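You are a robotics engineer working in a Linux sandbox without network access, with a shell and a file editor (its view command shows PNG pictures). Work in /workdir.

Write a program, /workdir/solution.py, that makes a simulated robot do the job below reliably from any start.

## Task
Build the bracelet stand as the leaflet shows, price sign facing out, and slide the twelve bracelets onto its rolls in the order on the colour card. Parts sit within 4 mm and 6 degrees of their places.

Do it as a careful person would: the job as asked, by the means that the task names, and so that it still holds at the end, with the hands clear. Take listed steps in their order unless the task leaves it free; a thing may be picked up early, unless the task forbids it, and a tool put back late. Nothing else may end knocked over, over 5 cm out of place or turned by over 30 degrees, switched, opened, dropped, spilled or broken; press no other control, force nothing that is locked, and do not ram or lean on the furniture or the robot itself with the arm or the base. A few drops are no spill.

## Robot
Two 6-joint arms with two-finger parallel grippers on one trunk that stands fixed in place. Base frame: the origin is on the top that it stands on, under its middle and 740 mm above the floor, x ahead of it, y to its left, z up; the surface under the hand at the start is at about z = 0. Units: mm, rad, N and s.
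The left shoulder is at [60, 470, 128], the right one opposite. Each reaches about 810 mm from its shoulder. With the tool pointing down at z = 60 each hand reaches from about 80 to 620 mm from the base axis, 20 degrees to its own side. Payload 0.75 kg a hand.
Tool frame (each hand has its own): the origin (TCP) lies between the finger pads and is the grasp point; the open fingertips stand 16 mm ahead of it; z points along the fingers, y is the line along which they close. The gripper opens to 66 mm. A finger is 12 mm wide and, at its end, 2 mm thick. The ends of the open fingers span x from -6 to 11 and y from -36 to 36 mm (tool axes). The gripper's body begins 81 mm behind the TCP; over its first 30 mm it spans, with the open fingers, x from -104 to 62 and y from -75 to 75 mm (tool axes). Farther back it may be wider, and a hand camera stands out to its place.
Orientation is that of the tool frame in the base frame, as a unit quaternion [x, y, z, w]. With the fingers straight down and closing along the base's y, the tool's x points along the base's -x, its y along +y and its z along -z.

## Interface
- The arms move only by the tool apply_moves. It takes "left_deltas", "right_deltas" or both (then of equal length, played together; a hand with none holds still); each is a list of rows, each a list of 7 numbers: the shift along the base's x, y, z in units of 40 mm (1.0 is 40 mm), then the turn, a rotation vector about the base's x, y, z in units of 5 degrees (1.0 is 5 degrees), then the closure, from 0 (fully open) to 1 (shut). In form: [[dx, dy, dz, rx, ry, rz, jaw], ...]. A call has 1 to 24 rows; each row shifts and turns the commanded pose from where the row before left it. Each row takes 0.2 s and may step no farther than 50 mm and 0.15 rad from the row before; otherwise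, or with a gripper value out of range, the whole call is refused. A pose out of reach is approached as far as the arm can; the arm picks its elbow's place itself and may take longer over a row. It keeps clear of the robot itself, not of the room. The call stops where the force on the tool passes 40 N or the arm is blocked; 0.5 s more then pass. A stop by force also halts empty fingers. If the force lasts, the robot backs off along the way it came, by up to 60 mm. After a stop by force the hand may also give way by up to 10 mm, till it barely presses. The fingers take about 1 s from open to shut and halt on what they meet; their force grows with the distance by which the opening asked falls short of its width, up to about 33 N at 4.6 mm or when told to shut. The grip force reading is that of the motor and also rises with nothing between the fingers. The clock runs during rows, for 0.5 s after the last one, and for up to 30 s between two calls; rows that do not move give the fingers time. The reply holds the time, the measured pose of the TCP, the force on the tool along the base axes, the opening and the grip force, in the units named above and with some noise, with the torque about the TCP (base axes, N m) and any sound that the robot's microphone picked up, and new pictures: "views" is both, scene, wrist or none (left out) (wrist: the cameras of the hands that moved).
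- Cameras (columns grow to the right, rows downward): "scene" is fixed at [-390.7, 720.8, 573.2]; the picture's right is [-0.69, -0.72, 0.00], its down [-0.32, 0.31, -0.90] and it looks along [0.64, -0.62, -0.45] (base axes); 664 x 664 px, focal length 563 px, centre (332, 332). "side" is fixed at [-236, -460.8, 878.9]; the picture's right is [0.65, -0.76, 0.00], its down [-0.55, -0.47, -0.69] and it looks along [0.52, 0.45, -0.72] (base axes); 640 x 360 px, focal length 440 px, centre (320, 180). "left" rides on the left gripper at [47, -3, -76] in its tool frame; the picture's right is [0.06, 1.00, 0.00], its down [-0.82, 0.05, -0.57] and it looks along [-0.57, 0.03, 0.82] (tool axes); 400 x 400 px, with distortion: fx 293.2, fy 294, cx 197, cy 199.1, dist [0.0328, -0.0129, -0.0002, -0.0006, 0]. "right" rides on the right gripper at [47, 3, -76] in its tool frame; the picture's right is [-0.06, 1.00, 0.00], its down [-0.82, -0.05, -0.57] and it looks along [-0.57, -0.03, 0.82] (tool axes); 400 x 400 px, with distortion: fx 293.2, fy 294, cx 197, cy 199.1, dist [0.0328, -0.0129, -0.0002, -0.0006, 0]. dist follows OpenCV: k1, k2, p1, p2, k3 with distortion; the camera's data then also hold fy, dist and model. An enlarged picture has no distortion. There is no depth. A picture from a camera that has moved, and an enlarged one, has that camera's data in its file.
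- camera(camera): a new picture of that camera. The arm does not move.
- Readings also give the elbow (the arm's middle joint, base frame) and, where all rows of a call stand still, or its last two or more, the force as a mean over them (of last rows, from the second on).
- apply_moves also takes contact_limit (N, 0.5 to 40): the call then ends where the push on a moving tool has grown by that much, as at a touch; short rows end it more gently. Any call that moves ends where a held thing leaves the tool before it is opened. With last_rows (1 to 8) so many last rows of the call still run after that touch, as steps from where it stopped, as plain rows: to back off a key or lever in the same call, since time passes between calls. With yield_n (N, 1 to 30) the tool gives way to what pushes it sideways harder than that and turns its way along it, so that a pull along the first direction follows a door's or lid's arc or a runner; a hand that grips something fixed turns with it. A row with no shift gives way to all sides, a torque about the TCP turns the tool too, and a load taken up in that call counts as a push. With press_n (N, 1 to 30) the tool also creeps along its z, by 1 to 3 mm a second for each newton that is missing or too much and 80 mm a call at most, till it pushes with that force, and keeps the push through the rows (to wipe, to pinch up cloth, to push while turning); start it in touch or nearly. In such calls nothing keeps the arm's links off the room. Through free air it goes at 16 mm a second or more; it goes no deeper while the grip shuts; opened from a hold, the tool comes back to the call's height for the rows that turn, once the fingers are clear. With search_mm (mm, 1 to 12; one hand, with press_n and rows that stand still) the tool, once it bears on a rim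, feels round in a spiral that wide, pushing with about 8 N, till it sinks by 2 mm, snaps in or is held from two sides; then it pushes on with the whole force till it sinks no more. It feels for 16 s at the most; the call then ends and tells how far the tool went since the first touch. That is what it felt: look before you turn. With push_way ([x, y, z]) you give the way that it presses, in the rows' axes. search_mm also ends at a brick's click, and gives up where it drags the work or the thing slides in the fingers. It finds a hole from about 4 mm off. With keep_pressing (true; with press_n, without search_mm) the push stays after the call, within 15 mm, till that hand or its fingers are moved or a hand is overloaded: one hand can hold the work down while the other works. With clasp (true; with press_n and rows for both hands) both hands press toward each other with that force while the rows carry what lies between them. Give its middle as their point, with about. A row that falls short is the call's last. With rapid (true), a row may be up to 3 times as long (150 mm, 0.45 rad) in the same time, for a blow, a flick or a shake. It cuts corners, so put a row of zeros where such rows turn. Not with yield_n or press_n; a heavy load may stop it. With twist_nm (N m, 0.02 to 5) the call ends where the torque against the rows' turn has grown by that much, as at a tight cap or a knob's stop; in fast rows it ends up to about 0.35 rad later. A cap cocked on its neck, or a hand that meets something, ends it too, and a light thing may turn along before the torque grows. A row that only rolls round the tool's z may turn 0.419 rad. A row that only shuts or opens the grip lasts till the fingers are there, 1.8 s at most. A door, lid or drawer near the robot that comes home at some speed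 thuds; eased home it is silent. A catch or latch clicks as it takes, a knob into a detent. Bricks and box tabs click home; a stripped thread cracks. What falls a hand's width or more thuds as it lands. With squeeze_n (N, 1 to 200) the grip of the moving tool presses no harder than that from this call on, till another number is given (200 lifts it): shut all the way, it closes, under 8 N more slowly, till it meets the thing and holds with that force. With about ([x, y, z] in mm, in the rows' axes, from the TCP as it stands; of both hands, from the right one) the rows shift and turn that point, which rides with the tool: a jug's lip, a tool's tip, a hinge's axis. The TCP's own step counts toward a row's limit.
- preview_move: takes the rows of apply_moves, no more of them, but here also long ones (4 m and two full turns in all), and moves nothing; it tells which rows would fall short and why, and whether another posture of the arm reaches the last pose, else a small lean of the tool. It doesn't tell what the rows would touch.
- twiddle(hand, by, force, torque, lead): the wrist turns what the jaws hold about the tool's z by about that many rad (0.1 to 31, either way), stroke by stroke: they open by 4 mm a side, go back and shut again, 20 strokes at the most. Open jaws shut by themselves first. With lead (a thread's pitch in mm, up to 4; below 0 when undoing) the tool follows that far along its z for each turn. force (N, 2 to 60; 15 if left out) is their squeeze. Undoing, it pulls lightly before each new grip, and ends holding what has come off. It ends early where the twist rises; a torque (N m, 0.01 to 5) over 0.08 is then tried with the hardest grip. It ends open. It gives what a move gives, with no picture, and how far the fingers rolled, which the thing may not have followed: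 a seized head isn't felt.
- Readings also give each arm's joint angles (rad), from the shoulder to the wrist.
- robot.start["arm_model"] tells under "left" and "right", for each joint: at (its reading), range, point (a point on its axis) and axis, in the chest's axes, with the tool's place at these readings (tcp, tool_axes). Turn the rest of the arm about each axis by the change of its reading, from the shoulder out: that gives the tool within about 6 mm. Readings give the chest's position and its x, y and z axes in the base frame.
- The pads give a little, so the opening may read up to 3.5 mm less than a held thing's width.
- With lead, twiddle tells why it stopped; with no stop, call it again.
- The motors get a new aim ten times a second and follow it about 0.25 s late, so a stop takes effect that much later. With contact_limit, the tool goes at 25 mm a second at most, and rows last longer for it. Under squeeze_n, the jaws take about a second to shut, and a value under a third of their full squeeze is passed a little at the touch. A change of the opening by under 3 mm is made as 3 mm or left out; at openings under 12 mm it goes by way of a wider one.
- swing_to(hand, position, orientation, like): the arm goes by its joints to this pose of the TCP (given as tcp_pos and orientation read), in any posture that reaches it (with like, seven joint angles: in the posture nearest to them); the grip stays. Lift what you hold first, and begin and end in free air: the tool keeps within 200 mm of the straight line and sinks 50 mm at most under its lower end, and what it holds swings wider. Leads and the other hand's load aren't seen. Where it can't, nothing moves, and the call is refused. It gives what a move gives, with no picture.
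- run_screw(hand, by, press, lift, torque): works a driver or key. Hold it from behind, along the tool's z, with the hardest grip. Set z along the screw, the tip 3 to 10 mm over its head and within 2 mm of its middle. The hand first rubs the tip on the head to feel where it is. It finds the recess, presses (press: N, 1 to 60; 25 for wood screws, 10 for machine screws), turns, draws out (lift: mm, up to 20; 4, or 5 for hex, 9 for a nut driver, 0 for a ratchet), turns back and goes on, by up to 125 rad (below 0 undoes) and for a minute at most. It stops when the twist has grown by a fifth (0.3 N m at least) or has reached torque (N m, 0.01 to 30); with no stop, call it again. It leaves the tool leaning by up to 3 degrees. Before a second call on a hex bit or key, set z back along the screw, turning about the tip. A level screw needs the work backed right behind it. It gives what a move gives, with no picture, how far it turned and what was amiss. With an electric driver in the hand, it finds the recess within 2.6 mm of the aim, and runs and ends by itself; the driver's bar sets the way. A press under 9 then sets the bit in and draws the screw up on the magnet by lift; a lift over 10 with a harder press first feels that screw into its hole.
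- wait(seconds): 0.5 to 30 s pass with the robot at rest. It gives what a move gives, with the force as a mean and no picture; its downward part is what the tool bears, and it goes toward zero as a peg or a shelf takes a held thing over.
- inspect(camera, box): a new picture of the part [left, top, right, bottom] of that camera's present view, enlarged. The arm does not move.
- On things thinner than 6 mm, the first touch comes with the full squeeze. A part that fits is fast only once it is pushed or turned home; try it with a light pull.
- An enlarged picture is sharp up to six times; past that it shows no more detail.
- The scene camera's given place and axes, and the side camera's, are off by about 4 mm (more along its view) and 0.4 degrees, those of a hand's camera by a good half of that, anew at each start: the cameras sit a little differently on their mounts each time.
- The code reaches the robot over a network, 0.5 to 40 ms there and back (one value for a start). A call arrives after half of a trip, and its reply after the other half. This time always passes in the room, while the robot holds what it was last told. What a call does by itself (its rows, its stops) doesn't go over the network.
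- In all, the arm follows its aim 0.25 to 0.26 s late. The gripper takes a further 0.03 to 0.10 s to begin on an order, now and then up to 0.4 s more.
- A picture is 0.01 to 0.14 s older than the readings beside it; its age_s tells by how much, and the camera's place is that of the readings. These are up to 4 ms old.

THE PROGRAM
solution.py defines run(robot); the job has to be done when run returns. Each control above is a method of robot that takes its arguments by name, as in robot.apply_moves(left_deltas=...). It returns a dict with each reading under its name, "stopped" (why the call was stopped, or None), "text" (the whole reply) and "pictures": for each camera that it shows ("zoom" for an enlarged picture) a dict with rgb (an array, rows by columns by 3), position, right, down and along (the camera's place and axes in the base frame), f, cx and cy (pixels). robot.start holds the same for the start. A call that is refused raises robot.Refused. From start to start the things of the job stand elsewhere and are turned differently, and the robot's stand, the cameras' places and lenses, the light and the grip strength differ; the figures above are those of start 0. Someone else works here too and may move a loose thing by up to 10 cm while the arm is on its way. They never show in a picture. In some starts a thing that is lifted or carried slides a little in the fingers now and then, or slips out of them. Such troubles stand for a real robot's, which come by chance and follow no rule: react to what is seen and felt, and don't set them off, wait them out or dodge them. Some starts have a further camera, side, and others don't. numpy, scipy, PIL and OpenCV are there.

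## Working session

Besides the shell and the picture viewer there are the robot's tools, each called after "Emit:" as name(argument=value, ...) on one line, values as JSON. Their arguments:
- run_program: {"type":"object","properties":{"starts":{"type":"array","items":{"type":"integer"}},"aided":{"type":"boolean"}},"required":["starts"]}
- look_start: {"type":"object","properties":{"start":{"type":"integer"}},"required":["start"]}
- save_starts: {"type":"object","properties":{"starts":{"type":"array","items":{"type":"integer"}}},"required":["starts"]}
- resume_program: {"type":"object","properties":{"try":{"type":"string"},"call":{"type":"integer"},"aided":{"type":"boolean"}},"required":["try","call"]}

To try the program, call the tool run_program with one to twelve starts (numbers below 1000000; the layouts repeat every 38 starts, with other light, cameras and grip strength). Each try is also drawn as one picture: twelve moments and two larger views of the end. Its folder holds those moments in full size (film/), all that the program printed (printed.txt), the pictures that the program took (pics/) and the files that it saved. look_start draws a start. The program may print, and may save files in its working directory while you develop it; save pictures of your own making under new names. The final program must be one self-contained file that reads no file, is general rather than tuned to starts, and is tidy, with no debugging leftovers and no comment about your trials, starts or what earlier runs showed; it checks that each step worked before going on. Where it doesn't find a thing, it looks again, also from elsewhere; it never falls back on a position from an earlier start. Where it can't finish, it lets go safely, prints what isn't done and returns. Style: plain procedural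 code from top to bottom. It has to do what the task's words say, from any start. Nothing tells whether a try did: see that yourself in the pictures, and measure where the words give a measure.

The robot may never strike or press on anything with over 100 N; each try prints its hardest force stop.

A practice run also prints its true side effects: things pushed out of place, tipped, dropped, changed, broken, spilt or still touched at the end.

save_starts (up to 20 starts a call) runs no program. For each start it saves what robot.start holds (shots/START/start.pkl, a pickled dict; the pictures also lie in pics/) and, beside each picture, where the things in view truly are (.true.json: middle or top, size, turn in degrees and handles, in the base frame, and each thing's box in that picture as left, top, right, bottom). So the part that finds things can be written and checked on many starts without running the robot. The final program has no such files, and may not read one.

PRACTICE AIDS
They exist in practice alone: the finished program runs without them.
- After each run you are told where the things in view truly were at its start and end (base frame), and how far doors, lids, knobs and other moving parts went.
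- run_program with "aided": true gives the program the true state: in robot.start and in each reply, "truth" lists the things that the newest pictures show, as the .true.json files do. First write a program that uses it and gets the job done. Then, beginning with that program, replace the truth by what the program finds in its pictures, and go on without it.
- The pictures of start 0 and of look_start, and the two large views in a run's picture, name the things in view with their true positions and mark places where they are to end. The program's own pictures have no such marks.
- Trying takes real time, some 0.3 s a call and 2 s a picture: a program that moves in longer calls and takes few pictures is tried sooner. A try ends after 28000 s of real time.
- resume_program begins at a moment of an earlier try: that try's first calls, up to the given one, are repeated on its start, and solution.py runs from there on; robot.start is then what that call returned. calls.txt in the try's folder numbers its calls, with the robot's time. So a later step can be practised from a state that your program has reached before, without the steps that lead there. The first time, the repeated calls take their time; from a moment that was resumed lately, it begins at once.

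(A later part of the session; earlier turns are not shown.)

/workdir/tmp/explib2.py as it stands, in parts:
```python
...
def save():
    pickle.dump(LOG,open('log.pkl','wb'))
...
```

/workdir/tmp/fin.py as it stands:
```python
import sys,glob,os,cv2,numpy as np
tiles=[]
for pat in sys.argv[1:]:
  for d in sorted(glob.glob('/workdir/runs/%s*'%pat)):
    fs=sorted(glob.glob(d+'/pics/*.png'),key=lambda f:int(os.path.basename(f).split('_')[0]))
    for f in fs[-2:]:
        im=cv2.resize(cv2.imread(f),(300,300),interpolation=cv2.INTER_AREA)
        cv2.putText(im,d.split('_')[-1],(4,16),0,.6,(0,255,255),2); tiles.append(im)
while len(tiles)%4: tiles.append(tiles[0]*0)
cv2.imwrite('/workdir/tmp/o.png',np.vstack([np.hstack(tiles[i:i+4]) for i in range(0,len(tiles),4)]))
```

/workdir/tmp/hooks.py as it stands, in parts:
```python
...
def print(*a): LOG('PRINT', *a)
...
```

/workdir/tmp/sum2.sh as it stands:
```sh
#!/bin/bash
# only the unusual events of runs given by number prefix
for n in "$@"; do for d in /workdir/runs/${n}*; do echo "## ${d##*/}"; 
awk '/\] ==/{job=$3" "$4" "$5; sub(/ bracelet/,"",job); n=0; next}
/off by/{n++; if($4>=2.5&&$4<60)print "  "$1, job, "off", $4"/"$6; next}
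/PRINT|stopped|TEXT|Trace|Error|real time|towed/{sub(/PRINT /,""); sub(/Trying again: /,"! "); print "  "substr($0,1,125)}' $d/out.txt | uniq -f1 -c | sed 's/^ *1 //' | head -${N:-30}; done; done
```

```bash
cd /workdir; N=40 tmp/sum2.sh 060 | grep -v "Looking for the base\|towed\|real time\|handier" | cut -c1-110
```

```text
## 060_start357
  [442] roll   off 2.9/2.0
  [641] red -72 off 3.5/3.0
  [761] The stand is built.
## 060_start366
      2   [738] ! the sign is not where it was
  [790] The stand is built.
## 060_start370
  [681] stopped: stopped in row 6 (left hand): the held thing left the tool; the commanded pose is now the mea
  [681] ! the left hand was stopped
  [682] The sign has slipped out.
  [683] Looking for the sign
  [706] stopped: stopped in row 5 (left hand): the held thing left the tool; the commanded pose is now the mea
  [706] ! the left arm was stopped on its way
  [707] The sign has slipped out.
  [708] Looking for the sign
  [749] The stand is built.
## 060_start372
  [65] ! the yellow bracelet is not where it was
  [487] roll   off 2.7/2.6
  [741] ! the sign does not go in
  [768] The stand is built.
## 060_start374
      2   [129] ! the roll is not where it was
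  [135] Looking for the roll
  [463] roll   off 3.3/1.0
  [773] ! the sign does not go in
  [798] The stand is built.
## 060_start375
      4   [88] ! the short post is not where it was
  [107] Looking for the short post
      2   [113] ! the short post is not where it was
  [119] Looking for the short post
  [303] orange -50 off 3.1/0.6
  [783] The stand is built.
## 060_start376
  [744] ! the sign does not go in
  [765] The stand is built.
## 060_start379
  [64] ! the orange bracelet is not where it was
  [765] The stand is built.
```

```bash
cd /workdir; ls src; wc -l src/*.py; python3 tmp/fin.py 060; grep -n "def locate" -A60 src/*.py | head -150
```

```text
a_geometry.py
b_arms.py
c_pictures.py
d_find.py
e_calib.py
f_motion.py
g_survey.py
h_grasp.py
i_watch.py
j_handle.py
k_build.py
l_room.py
m_main.py
   207 src/a_geometry.py
   109 src/b_arms.py
   210 src/c_pictures.py
   146 src/d_find.py
    61 src/e_calib.py
   228 src/f_motion.py
    84 src/g_survey.py
    97 src/h_grasp.py
   278 src/i_watch.py
   157 src/j_handle.py
   285 src/k_build.py
   173 src/l_room.py
    72 src/m_main.py
  2107 total
src/i_watch.py:233:def locate(thing, hand):
src/i_watch.py-234-    """Looks afresh at a loose thing and at what lies around it, from more sides if it has a mark to be found."""
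src/i_watch.py-235-    go_home(other(hand))
src/i_watch.py-236-    pictures, votes = [], np.zeros(4)
src/i_watch.py-237-    while len(pictures) < (3 if thing['kind'] in MARKS else 1) and votes.max() <= 0 and (votes < 0).sum() < 3:
src/i_watch.py-238-        view_things(hand, [(points_in(thing), thing)], (230, 290), (40, 55) if thing['kind'] in MARKS else (55, 70, 82), pictures)
src/i_watch.py-239-        picture = look(hand)
src/i_watch.py-240-        pictures.append(picture)
src/i_watch.py-241-        for near in all_but(thing) if len(pictures) == 1 else ():
src/i_watch.py-242-            if near['kind'] in LOOSE and not near['fitted'] and distance_to(near, thing['pose'][None, :3, 3]) < 120:
src/i_watch.py-243-                if in_sight(picture, points_in(near), all_but(near)).mean() > 0.6 and not refit(near, [picture], ON_TABLE):
src/i_watch.py-244-                    pose = find(near['kind'], [picture], near['colour'], all_but(near))
src/i_watch.py-245-                    near['pose'] = near['pose'] if pose is None else pose
src/i_watch.py-246-        if not refit(thing, [picture], ON_TABLE):
src/i_watch.py-247-            SHOW(picture, 'missed')
src/i_watch.py-248-            thing['lost'] = True
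src/i_watch.py-249-            raise Setback('the %s is not where it was' % name_of(thing))
src/i_watch.py-250-        SHOW(picture, 'locate')
src/i_watch.py-251-        votes += mark_votes(thing, [picture]) if thing['kind'] in MARKS else 0
src/i_watch.py-252-    if thing['kind'] in MARKS:
src/i_watch.py-253-        orient(thing, votes)
src/i_watch.py-254-
src/i_watch.py-255-
src/i_watch.py-256-def measure(hand, things):
src/i_watch.py-257-    """Measures things on or over the base from two sides or more. Tells whether the pictures show them all."""
src/i_watch.py-258-    base, taken, pictures, shown = the('base'), [], [], False
src/i_watch.py-259-    landmarks = [base] + (framework() if things[-1]['kind'] == 'bracelet' else [])
src/i_watch.py-260-    groups = [(points_in(thing), thing) for thing in things]
src/i_watch.py-261-    groups.append((apply(base['pose'], RANDOM.uniform(-1, 1, (30, 3)) * (70, 105, 0) + 16 * Z), None))
src/i_watch.py-262-    while len(taken) < 5 and not (shown and things[-1]['doubt'] < 0.5):
src/i_watch.py-263-        view_things(hand, groups, (220, 280, 360), (20, 32, 45, 58), taken)
src/i_watch.py-264-        taken.append(look(hand, np.vstack([points for points, _ in groups])))
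src/i_watch.py-265-        picture = steady(taken[-1], landmarks)
src/i_watch.py-266-        if picture and picture['doubt'] < 0.6 + 0.2 * len(taken):
src/i_watch.py-267-            pictures.append(picture)
src/i_watch.py-268-            shown = len(pictures) > 1 and all([refit_held(thing, pictures) if thing['hand']
src/i_watch.py-269-                                               else refit(thing, pictures, (2, 2, 3, 1.5, 1.5, 3)) for thing in things])
src/i_watch.py-270-    go_home(hand)
src/i_watch.py-271-    if len(pictures) < 2:
src/i_watch.py-272-        base['lost'] = True
src/i_watch.py-273-        raise Setback('the base is not where it was')
src/i_watch.py-274-    if shown and things[-1]['kind'] in MARKS:
src/i_watch.py-275-        orient(things[-1], mark_votes(things[-1], pictures) + (0.85, 0, 0, 0))
src/i_watch.py-276-    SHOW(pictures[0], 'measure')
src/i_watch.py-277-    SHOW(pictures[-1], 'measure')
src/i_watch.py-278-    return shown
```

View /workdir/tmp/o.png

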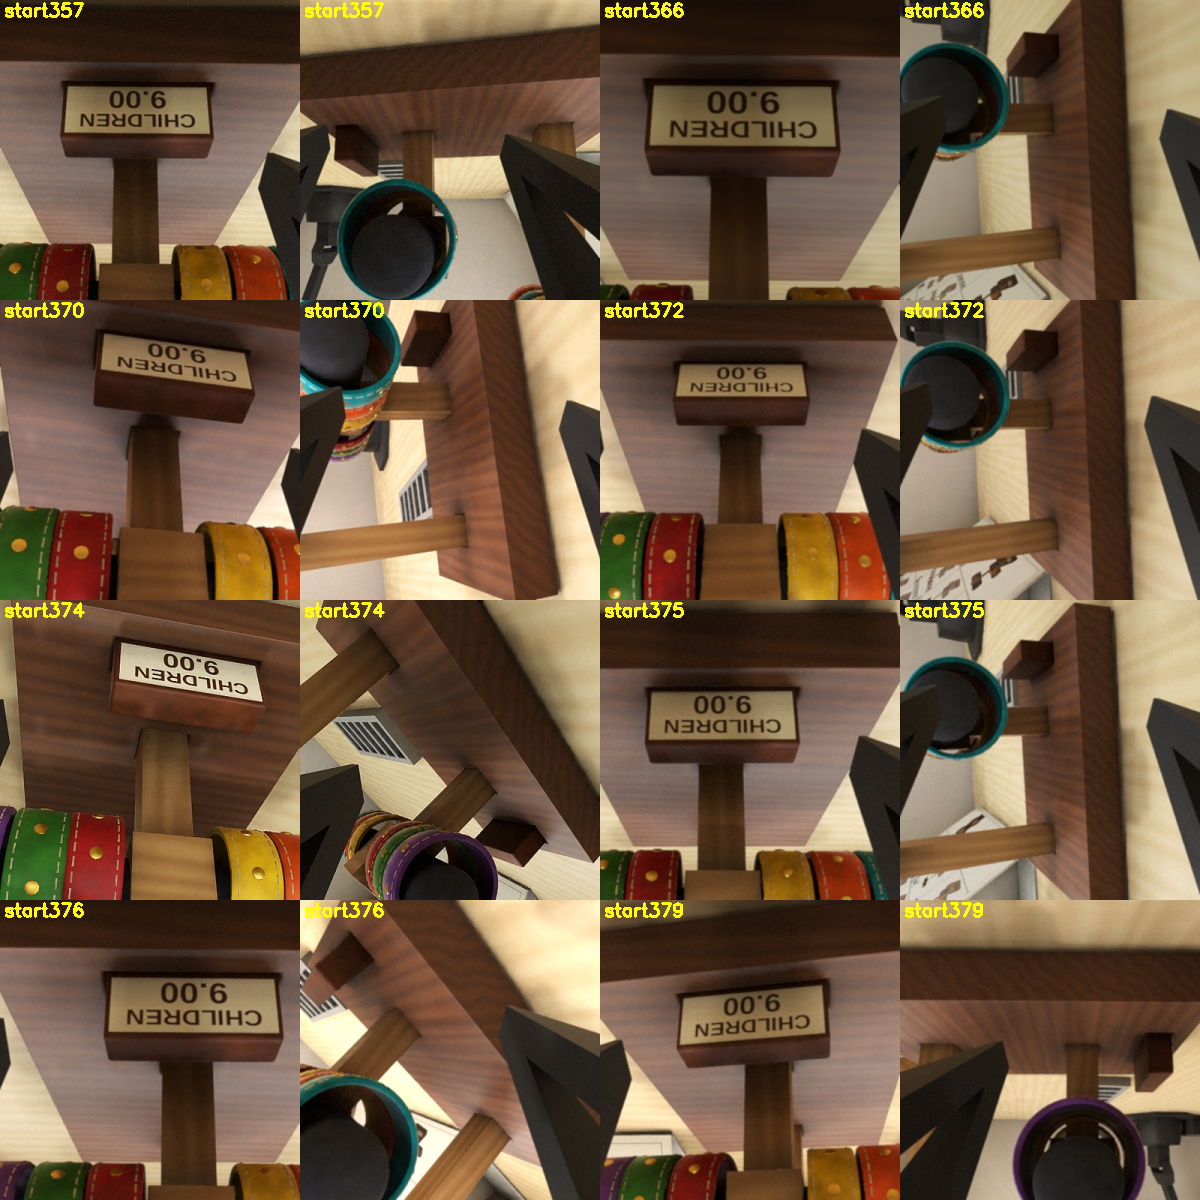

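```bash
cd /workdir; cat src/i_watch.py | sed -n 1,232p; grep -n "locate(" src/*.py
```

```text
# ---------------------------------------------------------------- keeping track of things

ON_TABLE = (10, 10, 1, 0.5, 0.5, 5)
LEAST_PAINT = {'holder': 0, 'sign': 0.25, 'bracelet': 0.3}
# What tells a thing's sides apart: the turns that leave its outline as it is, points on its mark and beside
# it, the way they face, and the logarithm of their ratio of brightness from which on the mark counts as seen.
MARKS = {'sign': (np.array([np.eye(4), *turn(np.eye(3), np.pi)]),
                  [(x, -8, z) for x in range(-24, 25, 4) for z in range(3, 20, 3)],
                  [(x, -8, -z) for x in range(-24, 25, 4) for z in range(6, 20, 3)], -Y, 0.52),
         'roll': (turn(X, np.arange(4) * 90 * DEG), [(x, y, -21) for x in (-4, 0, 4) for y in (-4, 0, 4)],
                  [(x, y, -21) for x in (-4, 0, 4) for y in (-14, 14)], -Z, -0.35)}


def the(kind):
    for thing in THINGS:
        if thing['kind'] == kind:
            return thing
    raise Setback('the %s was not found' % kind)


def framework():
    """The posts and rolls that have been fitted."""
    return [thing for thing in THINGS if thing['fitted'] and thing['kind'] != 'bracelet']


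def name_of(thing):
    return ' '.join(filter(None, (thing['colour'], thing['kind'])))


def points_in(thing):
    spots = paint_spots(thing['kind'], thing['colour'])
    return apply(thing['pose'], np.vstack([cloud for name, cloud in spots.items() if name != 'bare']))


def set_pose(thing, pose):
    for part in THINGS:
        if part['on'] is thing or part['fitted'] and thing['kind'] == 'base':
            part['pose'] = pose @ inv(thing['pose']) @ part['pose']
    thing['pose'] = pose
    if thing['hand']:
        thing['grip'] = inv(tool_pose(thing['hand'])) @ pose


def painted_pose(thing, pictures, axes, spread):
    """The pose at which a thing covers its paint best; it may be off by a spread along and about some axes."""
    spots = paint_spots(thing['kind'], thing['colour'])
    layers = [{name: evidence(picture, name, [near for near in all_but(thing) if name in paints_of(near)]) for name in spots}
              for picture in pictures]
    spread, step = np.array(spread), np.zeros(6)
    for narrowing in (1, 0.3):
        steps = step + RANDOM.normal(0, narrowing * spread, (1500, 6))
        poses = axes @ frame(steps[:, :3], steps[:, 3:]) @ inv(axes) @ thing['pose']
        best = np.argmax(paint_scores(poses, spots, pictures, layers).mean(0) - 0.01 * norm(steps / spread, axis=1))
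        step = steps[best]
    return poses[best]


def between_pads(thing, pose):
    """Whether a held thing would still be at both fingers, were it at a pose."""
    pads = [[(2.5, side * thing['width'] / 2, z) for z in (-8, 0, 8, 15)] for side in (-1, 1)]
    return distance_to(dict(thing, pose=pose), apply(tool_pose(thing['hand']), pads)).min(1).max() < 10


def refit(thing, pictures, spread, guesses=()):
    """Corrects a thing's pose if the pictures show its edges and its paint near it, or near one of the guesses."""
    best, others = (0, None, None), all_but(thing)
    for guess in guesses or [thing['pose']]:
        motion, share, doubt = align([dict(thing, pose=guess)], pictures, spread, others)
        points, values = points_in(dict(thing, pose=motion @ guess)), [0]
        for picture in pictures:
            own = np.max([paint(picture, name) for name in paints_of(thing)], 0)
            values += list(pixel_values(own, project(picture, points)[0])[in_sight(picture, points, others)])
        LOG('   refit', name_of(thing), difference(thing['pose'], motion @ guess) / np.repeat([1, DEG], 3), 'share %.2f paint %.2f doubt %.2f' % (share, np.mean(values), doubt))
        needed = 0 if thing['hand'] and share > 0.9 else LEAST_PAINT.get(thing['kind'], 0.45) * (1 if share < 0.8 else 0.4)
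        LOG('   off the pads') if share > 0.6 and thing['hand'] and not between_pads(thing, motion @ guess) else 0
        if share > 0.6 and np.mean(values) >= needed and (not thing['hand'] or between_pads(thing, motion @ guess)):
            score = share + 0.3 * np.mean(values) + 0.04 * (guess is thing['pose'])
            best = max(best, (score, motion @ guess, doubt), key=lambda fit: fit[0])
    if best[1] is not None:
        set_pose(thing, best[1])
        thing['doubt'] = best[2]
    return best[1] is not None


def refit_held(thing, pictures):
    """Refits a thing that may have slid between the pads. A post is too slim to show its heading, but lies flat on them."""
    slid = painted_pose(thing, pictures, tool_pose(thing['hand']), (20, 2, 20, 0.02, 0.25, 0.02))
    shown = refit(thing, pictures, (6, 6, 6, 5, 5, 4), [thing['pose'], slid])
    if 'post' in thing['kind']:
        closing = np.arctan2(thing['grip'][1, 1], thing['grip'][1, 0])
        set_pose(thing, thing['pose'] @ turn(Z, (closing + np.pi / 4) % (np.pi / 2) - np.pi / 4))
    return shown


def steady(picture, things):
    """The picture with its camera's pose corrected so that it shows the things where they are known to be."""
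    fits = []
    for reach in (3, 2, 8, 5, 12):
        fits.append(align(things, [picture], np.minimum(reach * np.repeat([1, 0.35], 3), (12, 12, 12, 1.5, 1.5, 4)), all_but(*things)))
        if fits[-1][1] > 0.89:
            break
    motion, share, doubt = max(fits, key=lambda fit: fit[1])
    LOG('   camera', difference(things[0]['pose'], motion @ things[0]['pose']) / np.repeat([1, DEG], 3), 'share %.2f doubt %.2f' % (share, doubt), len(fits))
    if share < 0.62:
        SHOW(picture, 'unsteady')
        return None
    return dict(picture, pose=inv(motion) @ picture['pose'], doubt=doubt + 5 * max(0.84 - share, 0))


def sight_held(thing, landmarks, *spreads):
    """Measures a held thing against landmarks with the hand's own camera. Tells whether both show well."""
    hand = thing['hand']
    picture = steady(look(hand), landmarks)
    if picture is None or picture['doubt'] > 1.5:
        return False
    set_pose(thing, picture['pose'] @ inv(thing['eye']) @ thing['grip'])
    thing['eye'] = inv(tool_pose(hand)) @ picture['pose']
    in_view = in_sight(picture, points_in(thing), all_but(thing)).mean() > 0.15
    shown = in_view and any(refit(thing, [picture], np.full(6, spread)) for spread in spreads)
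    SHOW(picture, 'held' if shown else 'not held')
    return shown and picture['doubt'] < 1


def mark_votes(thing, pictures):
    """For each side that could bear a thing's mark: above 0 if the pictures show it there, below 0 if they show none."""
    turns, mark, beside, facing, contrast = MARKS[thing['kind']]
    votes = np.zeros(len(turns))
    for k, pose in enumerate(thing['pose'] @ turns):
        for picture in pictures:
            points = [apply(pose, cloud) for cloud in (mark, beside)]
            seen = [in_sight(picture, cloud, all_but(thing)) for cloud in points]
            if unit(picture['pose'][:3, 3] - pose[:3, 3]) @ pose[:3, :3] @ facing > 0.25 and min(map(np.mean, seen)) > 0.4:
                light = [np.percentile(pixel_values(picture['rgb'][..., 1], project(picture, cloud[shown])[0]), 30) + 5
                         for cloud, shown in zip(points, seen)]
                votes[k] += np.clip(np.log(light[0] / light[1]) / contrast - 1, -1, 1)
    LOG('   votes', votes)
    return votes


def orient(thing, votes):
    """Turns a thing's pose so that its mark is on the likeliest side."""
    poses = thing['pose'] @ MARKS[thing['kind']][0]
    set_pose(thing, poses[np.argmax(votes + 0.03 * poses[:, 2, 2])])


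def view_things(hand, groups, distances, pitches, unlike=()):
    """Takes a hand's camera to where it sees most of each group of points; a group comes with the thing it lies in."""
    if not held_by(hand) and gap(hand) < 30:
        set_jaw(hand, 66)
    target = np.mean([points.mean(0) for points, _ in groups], 0)
    q, cameras = viewpoints(hand, target, distances, pitches)
    cost = 0.06 * norm((q - joints(hand)) * (2, 2, 2, 1, 1, 0.7), axis=1) + norm(cameras[:, :3, 3] - target, axis=1) / 1500
    for picture in unlike:
        alike = unit(cameras[:, :3, 3] - target) @ unit(picture['pose'][:3, 3] - target)
        cost += np.interp(alike, (0.3, 0.8, 0.95), (0, 0.75, 3))
    view, ranked = view_from(hand, np.eye(4)), []
    for k in np.argsort(cost)[:150]:
        if len(ranked) < 4 or cost[k] < sorted(ranked)[3][0]:
            seen = [in_sight(dict(view, pose=cameras[k]), points, all_but(thing)).mean() for points, thing in groups]
            ranked.append((cost[k] + 1.5 * (1 - min(seen)) + 0.5 * (1 - np.mean(seen)), k))
    for _, k in sorted(ranked)[:4]:
        path = route(hand, q[k])
        if path is not None:
            return follow(hand, path)
    raise Setback('the %s hand finds no place to look from' % hand)


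def free_hand(point):
    """The empty hand that is nearer to a point; the other one makes room."""
    hand = min(HANDS, key=lambda hand: norm(SHOULDER[hand] - point) + 1000 * (held_by(hand) is not None))
    go_home(other(hand))
    return hand


def examine(thing, poses):
    """Refits, from two sides, a thing that may have come to rest askew or end for end near one of some poses."""
    hand, pictures = free_hand(thing['pose'][:3, 3]), []
    for pitches in ((35, 50), (55, 70)):
        view_things(hand, [(points_in(thing), thing)], (230, 290), pitches, pictures)
        pictures.append(look(hand))
    guesses = [*poses, painted_pose(thing, pictures, frame(thing['pose'][:3, 3]), (12, 12, 12, 0.25, 0.25, 0.1))]
    guesses += [guess @ turn(X, np.pi) for guess in guesses if 'post' in thing['kind'] and abs(guess[2, 2]) < 0.7]
    refit(thing, pictures[-1:], (4, 4, 4, 4, 4, 4), guesses)
    SHOW(pictures[0], 'examine')
    SHOW(pictures[1], 'examine')


def sightings(thing, pictures):
    """Where the pictures seem to show a thing: on the table, or on top of the base or a rack if its paint stands out there.

    They come in no fixed order, so that a false one does not hide the true one for good.
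    """
    if thing['kind'] == 'base':
        seen = [picture for picture in pictures[-14:] if sight_base(picture)[1] > 0.05]
        return [on_table(place_of(picture['pose'] @ picture['base'][0]), RESTS['base'][0]) for picture in seen]
    poses = [find(thing['kind'], pictures, thing['colour'], all_but(thing))]
    for deck in THINGS:
        if deck['kind'] in ('base', 'rack') and not set(paints_of(deck)) & set(paints_of(thing)):
            middle = deck['pose'][2, 3]
            pose = find(thing['kind'], pictures, thing['colour'], all_but(thing, deck), floor=2 * middle)
            if pose is not None and distance_to(deck, pose[None, :3, 3] * (1, 1, 0) + middle * Z) < 15:
                poses.append(pose)
    return list(RANDOM.permutation([pose for pose in poses if pose is not None]))


def search(thing, guesses=()):
    """Finds a thing that has moved: at the guessed poses, around where it was, or anywhere on the table."""
    print('Looking for the', name_of(thing))
    around, pictures = thing['pose'][:3, 3] * (1, 1, 0) + RANDOM.normal(0, 45, (40, 3)) * (1, 1, 0) + 35 * Z, []
    hand = free_hand(around.mean(0))
    for attempt in range(5):
        if attempt < 3:
            view_things(hand, [(around, thing)], (300, 360), (50, 65, 80), pictures)
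            pictures.append(look(hand))
        else:
            pictures += survey(SURVEYS[attempt - 3])
        SHOW(pictures[-1], 'search')
        if guesses and attempt < 2 and refit(thing, pictures[-1:], (5, 5, 5, 2, 2, 4), guesses):
            break
        poses = sightings(thing, pictures) if attempt or not guesses else []
        if poses:
            set_pose(thing, poses[0])
            if thing['kind'] in PUT_DOWN:
                examine(thing, poses)
            break
    else:
        raise Setback('the %s is nowhere to be seen' % name_of(thing))
    thing['lost'] = False


src/i_watch.py:233:def locate(thing, hand):
src/k_build.py:233:        locate(thing, hand)
src/l_room.py:133:        locate(thing, free_hand(thing['pose'][:3, 3]))
```

```bash
cd /workdir; d=$(ls -d */060_start375 060_start375 2>/dev/null | head -1); echo $d; ls $d | head -60; grep -n "not where\|Looking for\|refit short post" $d/printed.txt | head -50; cat src/k_build.py | sed -n 215,285p
```

```text
runs/060_start375
aligns.pkl
calls.txt
film
film.png
motion.pkl
out.txt
pics
printed.txt
s155.pkl
s200.pkl
s233.pkl
s266.pkl
s340.pkl
s375.pkl
s408.pkl
s443.pkl
s477.pkl
s551.pkl
s588.pkl
s59.pkl
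s621.pkl
s652.pkl
s682.pkl
s711.pkl
s748.pkl
s783.pkl
s83.pkl
solution.py
state.pkl
v001_card.jpg
v002_locate.jpg
v003_take.jpg
v004_locate.jpg
v005_take.jpg
v006_locate.jpg
v007_take.jpg
v008_locate.jpg
v009_take.jpg
v010_missed.jpg
v011_search.jpg
v012_locate.jpg
v013_take.jpg
v014_missed.jpg
v015_search.jpg
v016_locate.jpg
v017_take.jpg
v018_measure.jpg
v019_measure.jpg
v020_measure.jpg
v021_measure.jpg
v022_locate.jpg
v023_locate.jpg
v024_locate.jpg
v025_take.jpg
v026_measure.jpg
v027_measure.jpg
v028_measure.jpg
v029_measure.jpg
v030_locate.jpg
v031_take.jpg

def both_reach(thing):
    return all(best_grasp(hand, thing, LIFT, thing['pose'], LIFT, -0.5)[1] for hand in HANDS)


def fetch(job):
    """Takes the job's part, or the handier of two alike, so that it can be brought to its place.

    Where no grasp serves for that, the part is moved to a spot where one does, or where both hands can get at it.
    """
    place, carry = place_for(job)
    parts = [thing for thing in THINGS if (thing['kind'], thing['colour']) == (job['kind'], job['colour']) and not thing['fitted']]
    if not parts:
        return take_stock([], [(job['kind'], job['colour'])])
    _, hand, thing, _ = best_plan([job['part']] if 'part' in job else parts, LIFT, place, carry)
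    job['part'] = thing
    on_stand = misplacement(thing, job)[0] < norm(carry) - 20
    if not on_stand:
        locate(thing, hand)
    lift = carry + HANG * Z if on_stand else LIFT
    for leeway in (0, min(job['round'], 1)):
        _, hand, _, option = best_plan([thing], lift, place, carry, leeway)
        if option:
            return take(hand, thing, option, lift)
    one_sided = not both_reach(thing)
    shift(thing, lift, lambda leeway: best_plan([thing], LIFT, place, carry, leeway)[3]
          or one_sided and leeway > -1 and both_reach(thing))


def advance(job):
    """Does what comes next for a job. Tells whether the pictures show its part in its place."""
    thing = job.get('part')
    if thing and thing['lost']:
        search(thing, landings(thing, job))
        if misplacement(thing, job)[0] < 15:
            thing['lost'] = True
            thing['lost'] = not measure(free_hand(thing['pose'][:3, 3]), [thing])
            if thing['lost']:
                return False
    if not (thing and thing['hand']):
        if thing:
            off, turned = misplacement(thing, job)
            leeway = 0.3 * np.clip(job['tries'] - 1, 0, 4)
            LOG('   off by %.1f mm %.1f deg' % (off, turned))
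            thing['fitted'] = off < 2.5 + leeway and turned < TURN_ALLOWED[thing['kind']] + leeway
            if thing['fitted']:
                if thing['kind'] != 'bracelet':
                    true_up(job)
                return True
        fetch(job)
    elif easiest(thing, *place_for(job)) is None or job['tries'] >= job['regripped'] + 3:
        job['regripped'] = job['tries']
        shift(thing, LIFT, lambda leeway: best_plan([thing], LIFT, *place_for(job), leeway)[3])
    else:
        job['tries'] += 1
        thing['lost'] = not {'roll': set_roll, 'bracelet': thread}.get(job['kind'], set_peg)(thing, job)
    return False


def plan_jobs(colours):
    """The steps of the leaflet. The bracelets go on from the middle outward, on each side in turn."""
    jobs = []
    for level, kind in enumerate(('short post', 'tall post')):
        post = {'kind': kind}
        roll = {'kind': 'roll', 'on': post}
        jobs += [post, roll] + [{'kind': 'bracelet', 'colour': colours[6 * level + k], 'on': roll, 'station': STATIONS[k]}
                                for k in (2, 3, 1, 4, 0, 5)]
    jobs.append({'kind': 'sign'})
    for job in jobs:
        job.update(colour=job.get('colour'), tries=0, regripped=0)
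    return jobs
```

```bash
cd /workdir; cat src/j_handle.py; cat src/m_main.py
```

```text
# ---------------------------------------------------------------- taking and letting go

SQUEEZE = {'bracelet': 14}
# Where a hand that is in among things has to go, in a straight line, before it can travel.
WAY_OUT = {}
# Room on the table that the base is going to need.
KEEP_FREE = []


def tool_for(thing, pose):
    """The pose of the tool at which the thing that it holds has a given pose."""
    return pose @ inv(thing['grip'])


def take(hand, thing, option, lift):
    """Looks at a thing from close by, grips it and lifts it."""
    go_home(other(hand))
    set_jaw(hand, opening_for(option['width']))
    thing['failed grasps'].append(thing['pose'] @ option['pose'])
    travel(hand, inverse(hand, thing['pose'] @ option['pose'] @ frame(-STAND_OFF * Z)))
    picture, known = look(hand), thing['pose']
    shown = refit(thing, [picture], (4, 4, 3, 1, 1, 3))
    SHOW(picture, 'take')
    seen, thing['pose'] = thing['pose'], known
    if not shown or norm((seen - known)[:3, 3]) > 5 + 3 * len(thing['failed grasps']):
        raise Setback('the %s is not where it was' % name_of(thing))
    goal = seen @ option['pose']
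    WAY_OUT[hand] = goal @ frame(-STAND_OFF * Z)
    move(hand, goal @ frame(-STAND_OFF / 2 * Z))
    if gap(hand) - option['width'] < 9:
        settle(hand, goal @ frame(-20 * Z), goal[:3, 2], 1.5)
    for stage, speed in ((goal @ frame(-5 * Z), 10), (goal, 5)):
        move(hand, stage, speed=speed)
        LOG('   nearing', difference(tool_pose(hand), stage)[:3])
        if norm(difference(tool_pose(hand), stage)[:3]) > 5 + len(thing['failed grasps']):
            raise Setback('the fingers do not get to the %s' % name_of(thing))
    LOG('   at grasp', difference(tool_pose(hand), goal)[:3], 'dislike', option['dislike'])
    set_jaw(hand, 0, squeeze_n=SQUEEZE.get(thing['kind'], 200))
    LOG('   gripped', gap(hand), READINGS[hand + '_gripper_force'])
    if not max(option['width'] - 6, 0.5) < gap(hand) < option['width'] + 2.5:
        set_jaw(hand, opening_for(option['width']))
        raise Setback('the fingers did not close on the %s as they should' % name_of(thing))
    thing.update(hand=hand, fitted=False, on=None, width=gap(hand), grip=inv(tool_pose(hand)) @ seen, eye=CAMERA_MOUNT[hand])
    thing['failed grasps'].clear()
    WAY_OUT[hand] = frame(lift) @ tool_pose(hand)
    leave(hand)


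def leave(hand):
    if hand in WAY_OUT:
        move(hand, WAY_OUT.pop(hand), speed=12)


def let_go(thing):
    hand = thing['hand']
    thing.update(hand=None, lost=True)
    set_jaw(hand, opening_for(thing['width']))
    WAY_OUT[hand] = tool_pose(hand) @ frame(-STAND_OFF * Z)
    leave(hand)


def recover():
    """Gets the hands out from among the things, and notes what they have lost."""
    for hand in HANDS:
        for action in (lambda: play({hand: []}, rest=4), lambda: leave(hand)):
            thing = held_by(hand)
            try:
                action()
            except Setback:
                pass
            if thing and gap(hand) < max(thing['width'] - 8, 0.5):
                print('The', name_of(thing), 'has slipped out.')
                thing.update(hand=None, lost=True, pose=on_table(thing['pose'][:3, 3] * (1, 1, 0), RESTS[thing['kind']][0]))


def best_plan(things, lift, place, carry, leeway=0):
    """Cost, hand, thing and grasp for bringing one of the things to a place; each hand prefers its own side."""
    plans = []
    for hand in HANDS:
        for thing in things:
            cost, option = best_grasp(hand, thing, lift, place, carry, leeway)
            plans.append((min(cost, 99) + norm(thing['pose'][:3, 3] - SHOULDER[hand]) / 100, hand, thing, option))
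    return min(plans, key=lambda plan: plan[0])


def free_spots(thing, rests):
    """Poses on the table, clear of all else, where a thing could be put down; the handier ones first."""
    places = RANDOM.uniform((110, -400, -np.pi), (520, 400, np.pi), (2500, 3))
    poses = on_table(places, rests[RANDOM.integers(len(rests), size=len(places))])
    points = apply(poses, np.vstack([corners_of(*part[:3]) for part in PARTS[thing['kind']]]))
    poses[:, 2, 3] -= points[..., 2].min(1).clip(min=0)
    room = np.min([distance_to(near, points * (1, 1, 0) + 10 * Z).min(1) for near in all_but(thing) + KEEP_FREE], 0)
    order = np.argsort(0.5 * np.abs(places[:, 1]) + 0.3 * norm(places[:, :2] - thing['pose'][:2, 3], axis=1) - 4 * room.clip(max=45))
    return poses[order][room[order] > 18]


def put_down(thing, spot):
    """Lowers a held thing until the table bears it, which is early if it has slid in the fingers."""
    hand = thing['hand']
    spot = easiest(thing, spot, LIFT)
    WAY_OUT.pop(hand, None)
    travel(hand, inverse(hand, tool_for(thing, frame(LIFT) @ spot)))
    WAY_OUT[hand] = tool_pose(hand)
    for height in (*range(35, 9, -5), *range(7, -12, -2)):
        move(hand, tool_for(thing, frame(height * Z) @ spot), speed=8)
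        if READINGS[hand + '_ft_force'][2] > 8 or height < 10 and thing['pose'][2, 3] - spot[2, 3] - height > 2.5:
            break
    let_go(thing)
    thing.update(pose=spot, lost=False)


def easiest(thing, place, carry, leeway=1):
    """Of the poses in which a held thing fills a place, the one that suits the arm best."""
    ways = place @ SYMMETRY[thing['kind']]
    costs = effort(thing['hand'], tool_for(thing, ways), thing['width'], carry, all_but(thing), leeway)
    return ways[costs.argmin()] if costs.min() < np.inf else None


def shift(thing, lift, usable):
    """Puts a thing down at a free spot; usable tells whether it would do there, given a leeway."""
    print('Moving the', name_of(thing), 'to a handier spot.')
    home, hand = thing['pose'], thing['hand']
    for k, spot in enumerate(free_spots(thing, PUT_DOWN[thing['kind']])[:400]):
        leeway = 0.8 * min(k // 60, 2)
        plan = None if hand else best_plan([thing], lift, spot, LIFT, leeway)
        if easiest(thing, spot, LIFT, leeway=0) is not None if hand else plan[3]:
            thing['pose'] = spot
            will_do = usable(leeway - 1.5)
            thing['pose'] = home
            if will_do:
                if not hand:
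                    take(plan[1], thing, plan[3], lift)
                if easiest(thing, spot, LIFT) is not None:
                    return put_down(thing, spot)
                raise Setback('the %s lies badly in the hand' % name_of(thing))
    raise Setback('the %s is out of reach' % name_of(thing))


def persist(step, task, patience=7):
    """Repeats a step of a task, and starts afresh after each setback. Tells whether the task got done."""
    complaints = []
    DEAD_ENDS.clear()
    for task['round'] in range(30):
        try:
            if the('base')['lost']:
                search(the('base'))
            if step(task):
                return True
        except (Setback, ValueError) as setback:
            print('Trying again:', setback)
            recover()
            complaints.append(str(setback))
            if complaints.count(complaints[-1]) > patience:
                break
    return False


# ---------------------------------------------------------------- the job

def read_card():
    """The bracelets' colours from left to right, for the lower roll and then the upper one."""
    card, pictures, votes = the('card'), [], np.zeros((len(CARD_BARS), len(COLOURS)))
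    spots = np.array(CARD_BARS)[:, None] + RANDOM.uniform(-1, 1, (20, 3)) * (4, 0, 10) - 1.5 * Y
    hand = free_hand(card['pose'][:3, 3])
    for _ in range(5):
        view_things(hand, [(apply(card['pose'], spots.reshape(-1, 3)), None)], (300, 360), (35, 50), pictures)
        pictures.append(look(hand))
        if not refit(card, pictures[-1:], (10, 10, 3, 1, 1, 4)):
            pose = find('card', pictures[-1:], known=all_but(card))
            if pose is None:
                continue
            card['pose'] = pose
        SHOW(pictures[-1], 'card')
        for vote, points in zip(votes, apply(card['pose'], spots)):
            pixels = project(pictures[-1], points[in_sight(pictures[-1], points, all_but(card))])[0]
            vote += [pixel_values(paint(pictures[-1], colour), pixels).sum() / len(points) for colour in COLOURS]
        colours, ranked = [COLOURS[k] for k in votes.argmax(1)], np.sort(votes)
        LOG('card', colours, ranked[:, -1], ranked[:, -2])
        if sorted(colours) == sorted(COLOURS * 2) and (ranked[:, -1] > 2 * ranked[:, -2] + 0.3).all():
            return colours
    raise Setback('the colour card cannot be read')


def stand_clear():
    """Puts down what the hands still hold, if need be just as it hangs in them, and takes them away from the work."""
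    recover()
    KEEP_FREE.clear()
    for hand in HANDS:
        thing = held_by(hand)
        for rests in (PUT_DOWN[thing['kind']], [frame(-thing['pose'][:3, 3] * (1, 1, 0)) @ thing['pose']]) if thing else ():
            for spot in free_spots(thing, np.array(rests))[:60]:
                try:
                    if thing['hand'] and easiest(thing, spot, LIFT) is not None:
                        put_down(thing, spot)
                except Setback:
                    recover()
        try:
            go_home(hand)
        except Setback as setback:
            print('Not done:', setback)


def run(robot):
    global ROBOT
    ROBOT = robot
    READINGS.update({name: value for name, value in robot.start.items() if name.startswith(HANDS)})
    jobs = []
    try:
        take_stock(get_bearings(), STOCK)
        jobs = plan_jobs(read_card())
        dump('s%d.pkl' % _N[0], jobs)
        if not persist(make_room, {'tows': 0}):
            stand_clear()
        for thing in THINGS:
            if thing['kind'] in ('roll', 'bracelet', 'sign') and not persist(keep_in_reach, {'part': thing}, patience=2):
                stand_clear()
        dump('s%d.pkl' % _N[0], jobs)
        for job in jobs:
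            LOG('==', name_of(job), job.get('station', ''))
            if not persist(advance, job):
                raise Setback('the %s could not be fitted' % name_of(job))
            dump('s%d.pkl' % _N[0], jobs)
        print('The stand is built.')
    except Setback as setback:
        undone = [name_of(job) for job in jobs if not job.get('part', {}).get('fitted')]
        print('Stopped: %s. Not done: %s.' % (setback, ', '.join(undone) or 'the whole job'))
    stand_clear()
```

```bash
cd /workdir; d=runs/060_start375; grep -n "not where\|Looking for\|refit short post\|==" $d/printed.txt | head -40; python3 - <<'E'
from PIL import Image
import glob
d='runs/060_start375/'
fs=sorted(glob.glob(d+'v0*.jpg'))[1:17]
W=400
im=Image.new('RGB',(4*W,4*W))
for k,f in enumerate(fs):
    im.paste(Image.open(f).resize((W,W)),((k%4)*W,(k//4)*W))
im.save('tmp/o.png')
print(fs)
E
```

```text
['runs/060_start375/v002_locate.jpg', 'runs/060_start375/v003_take.jpg', 'runs/060_start375/v004_locate.jpg', 'runs/060_start375/v005_take.jpg', 'runs/060_start375/v006_locate.jpg', 'runs/060_start375/v007_take.jpg', 'runs/060_start375/v008_locate.jpg', 'runs/060_start375/v009_take.jpg', 'runs/060_start375/v010_missed.jpg', 'runs/060_start375/v011_search.jpg', 'runs/060_start375/v012_locate.jpg', 'runs/060_start375/v013_take.jpg', 'runs/060_start375/v014_missed.jpg', 'runs/060_start375/v015_search.jpg', 'runs/060_start375/v016_locate.jpg', 'runs/060_start375/v017_take.jpg']
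```

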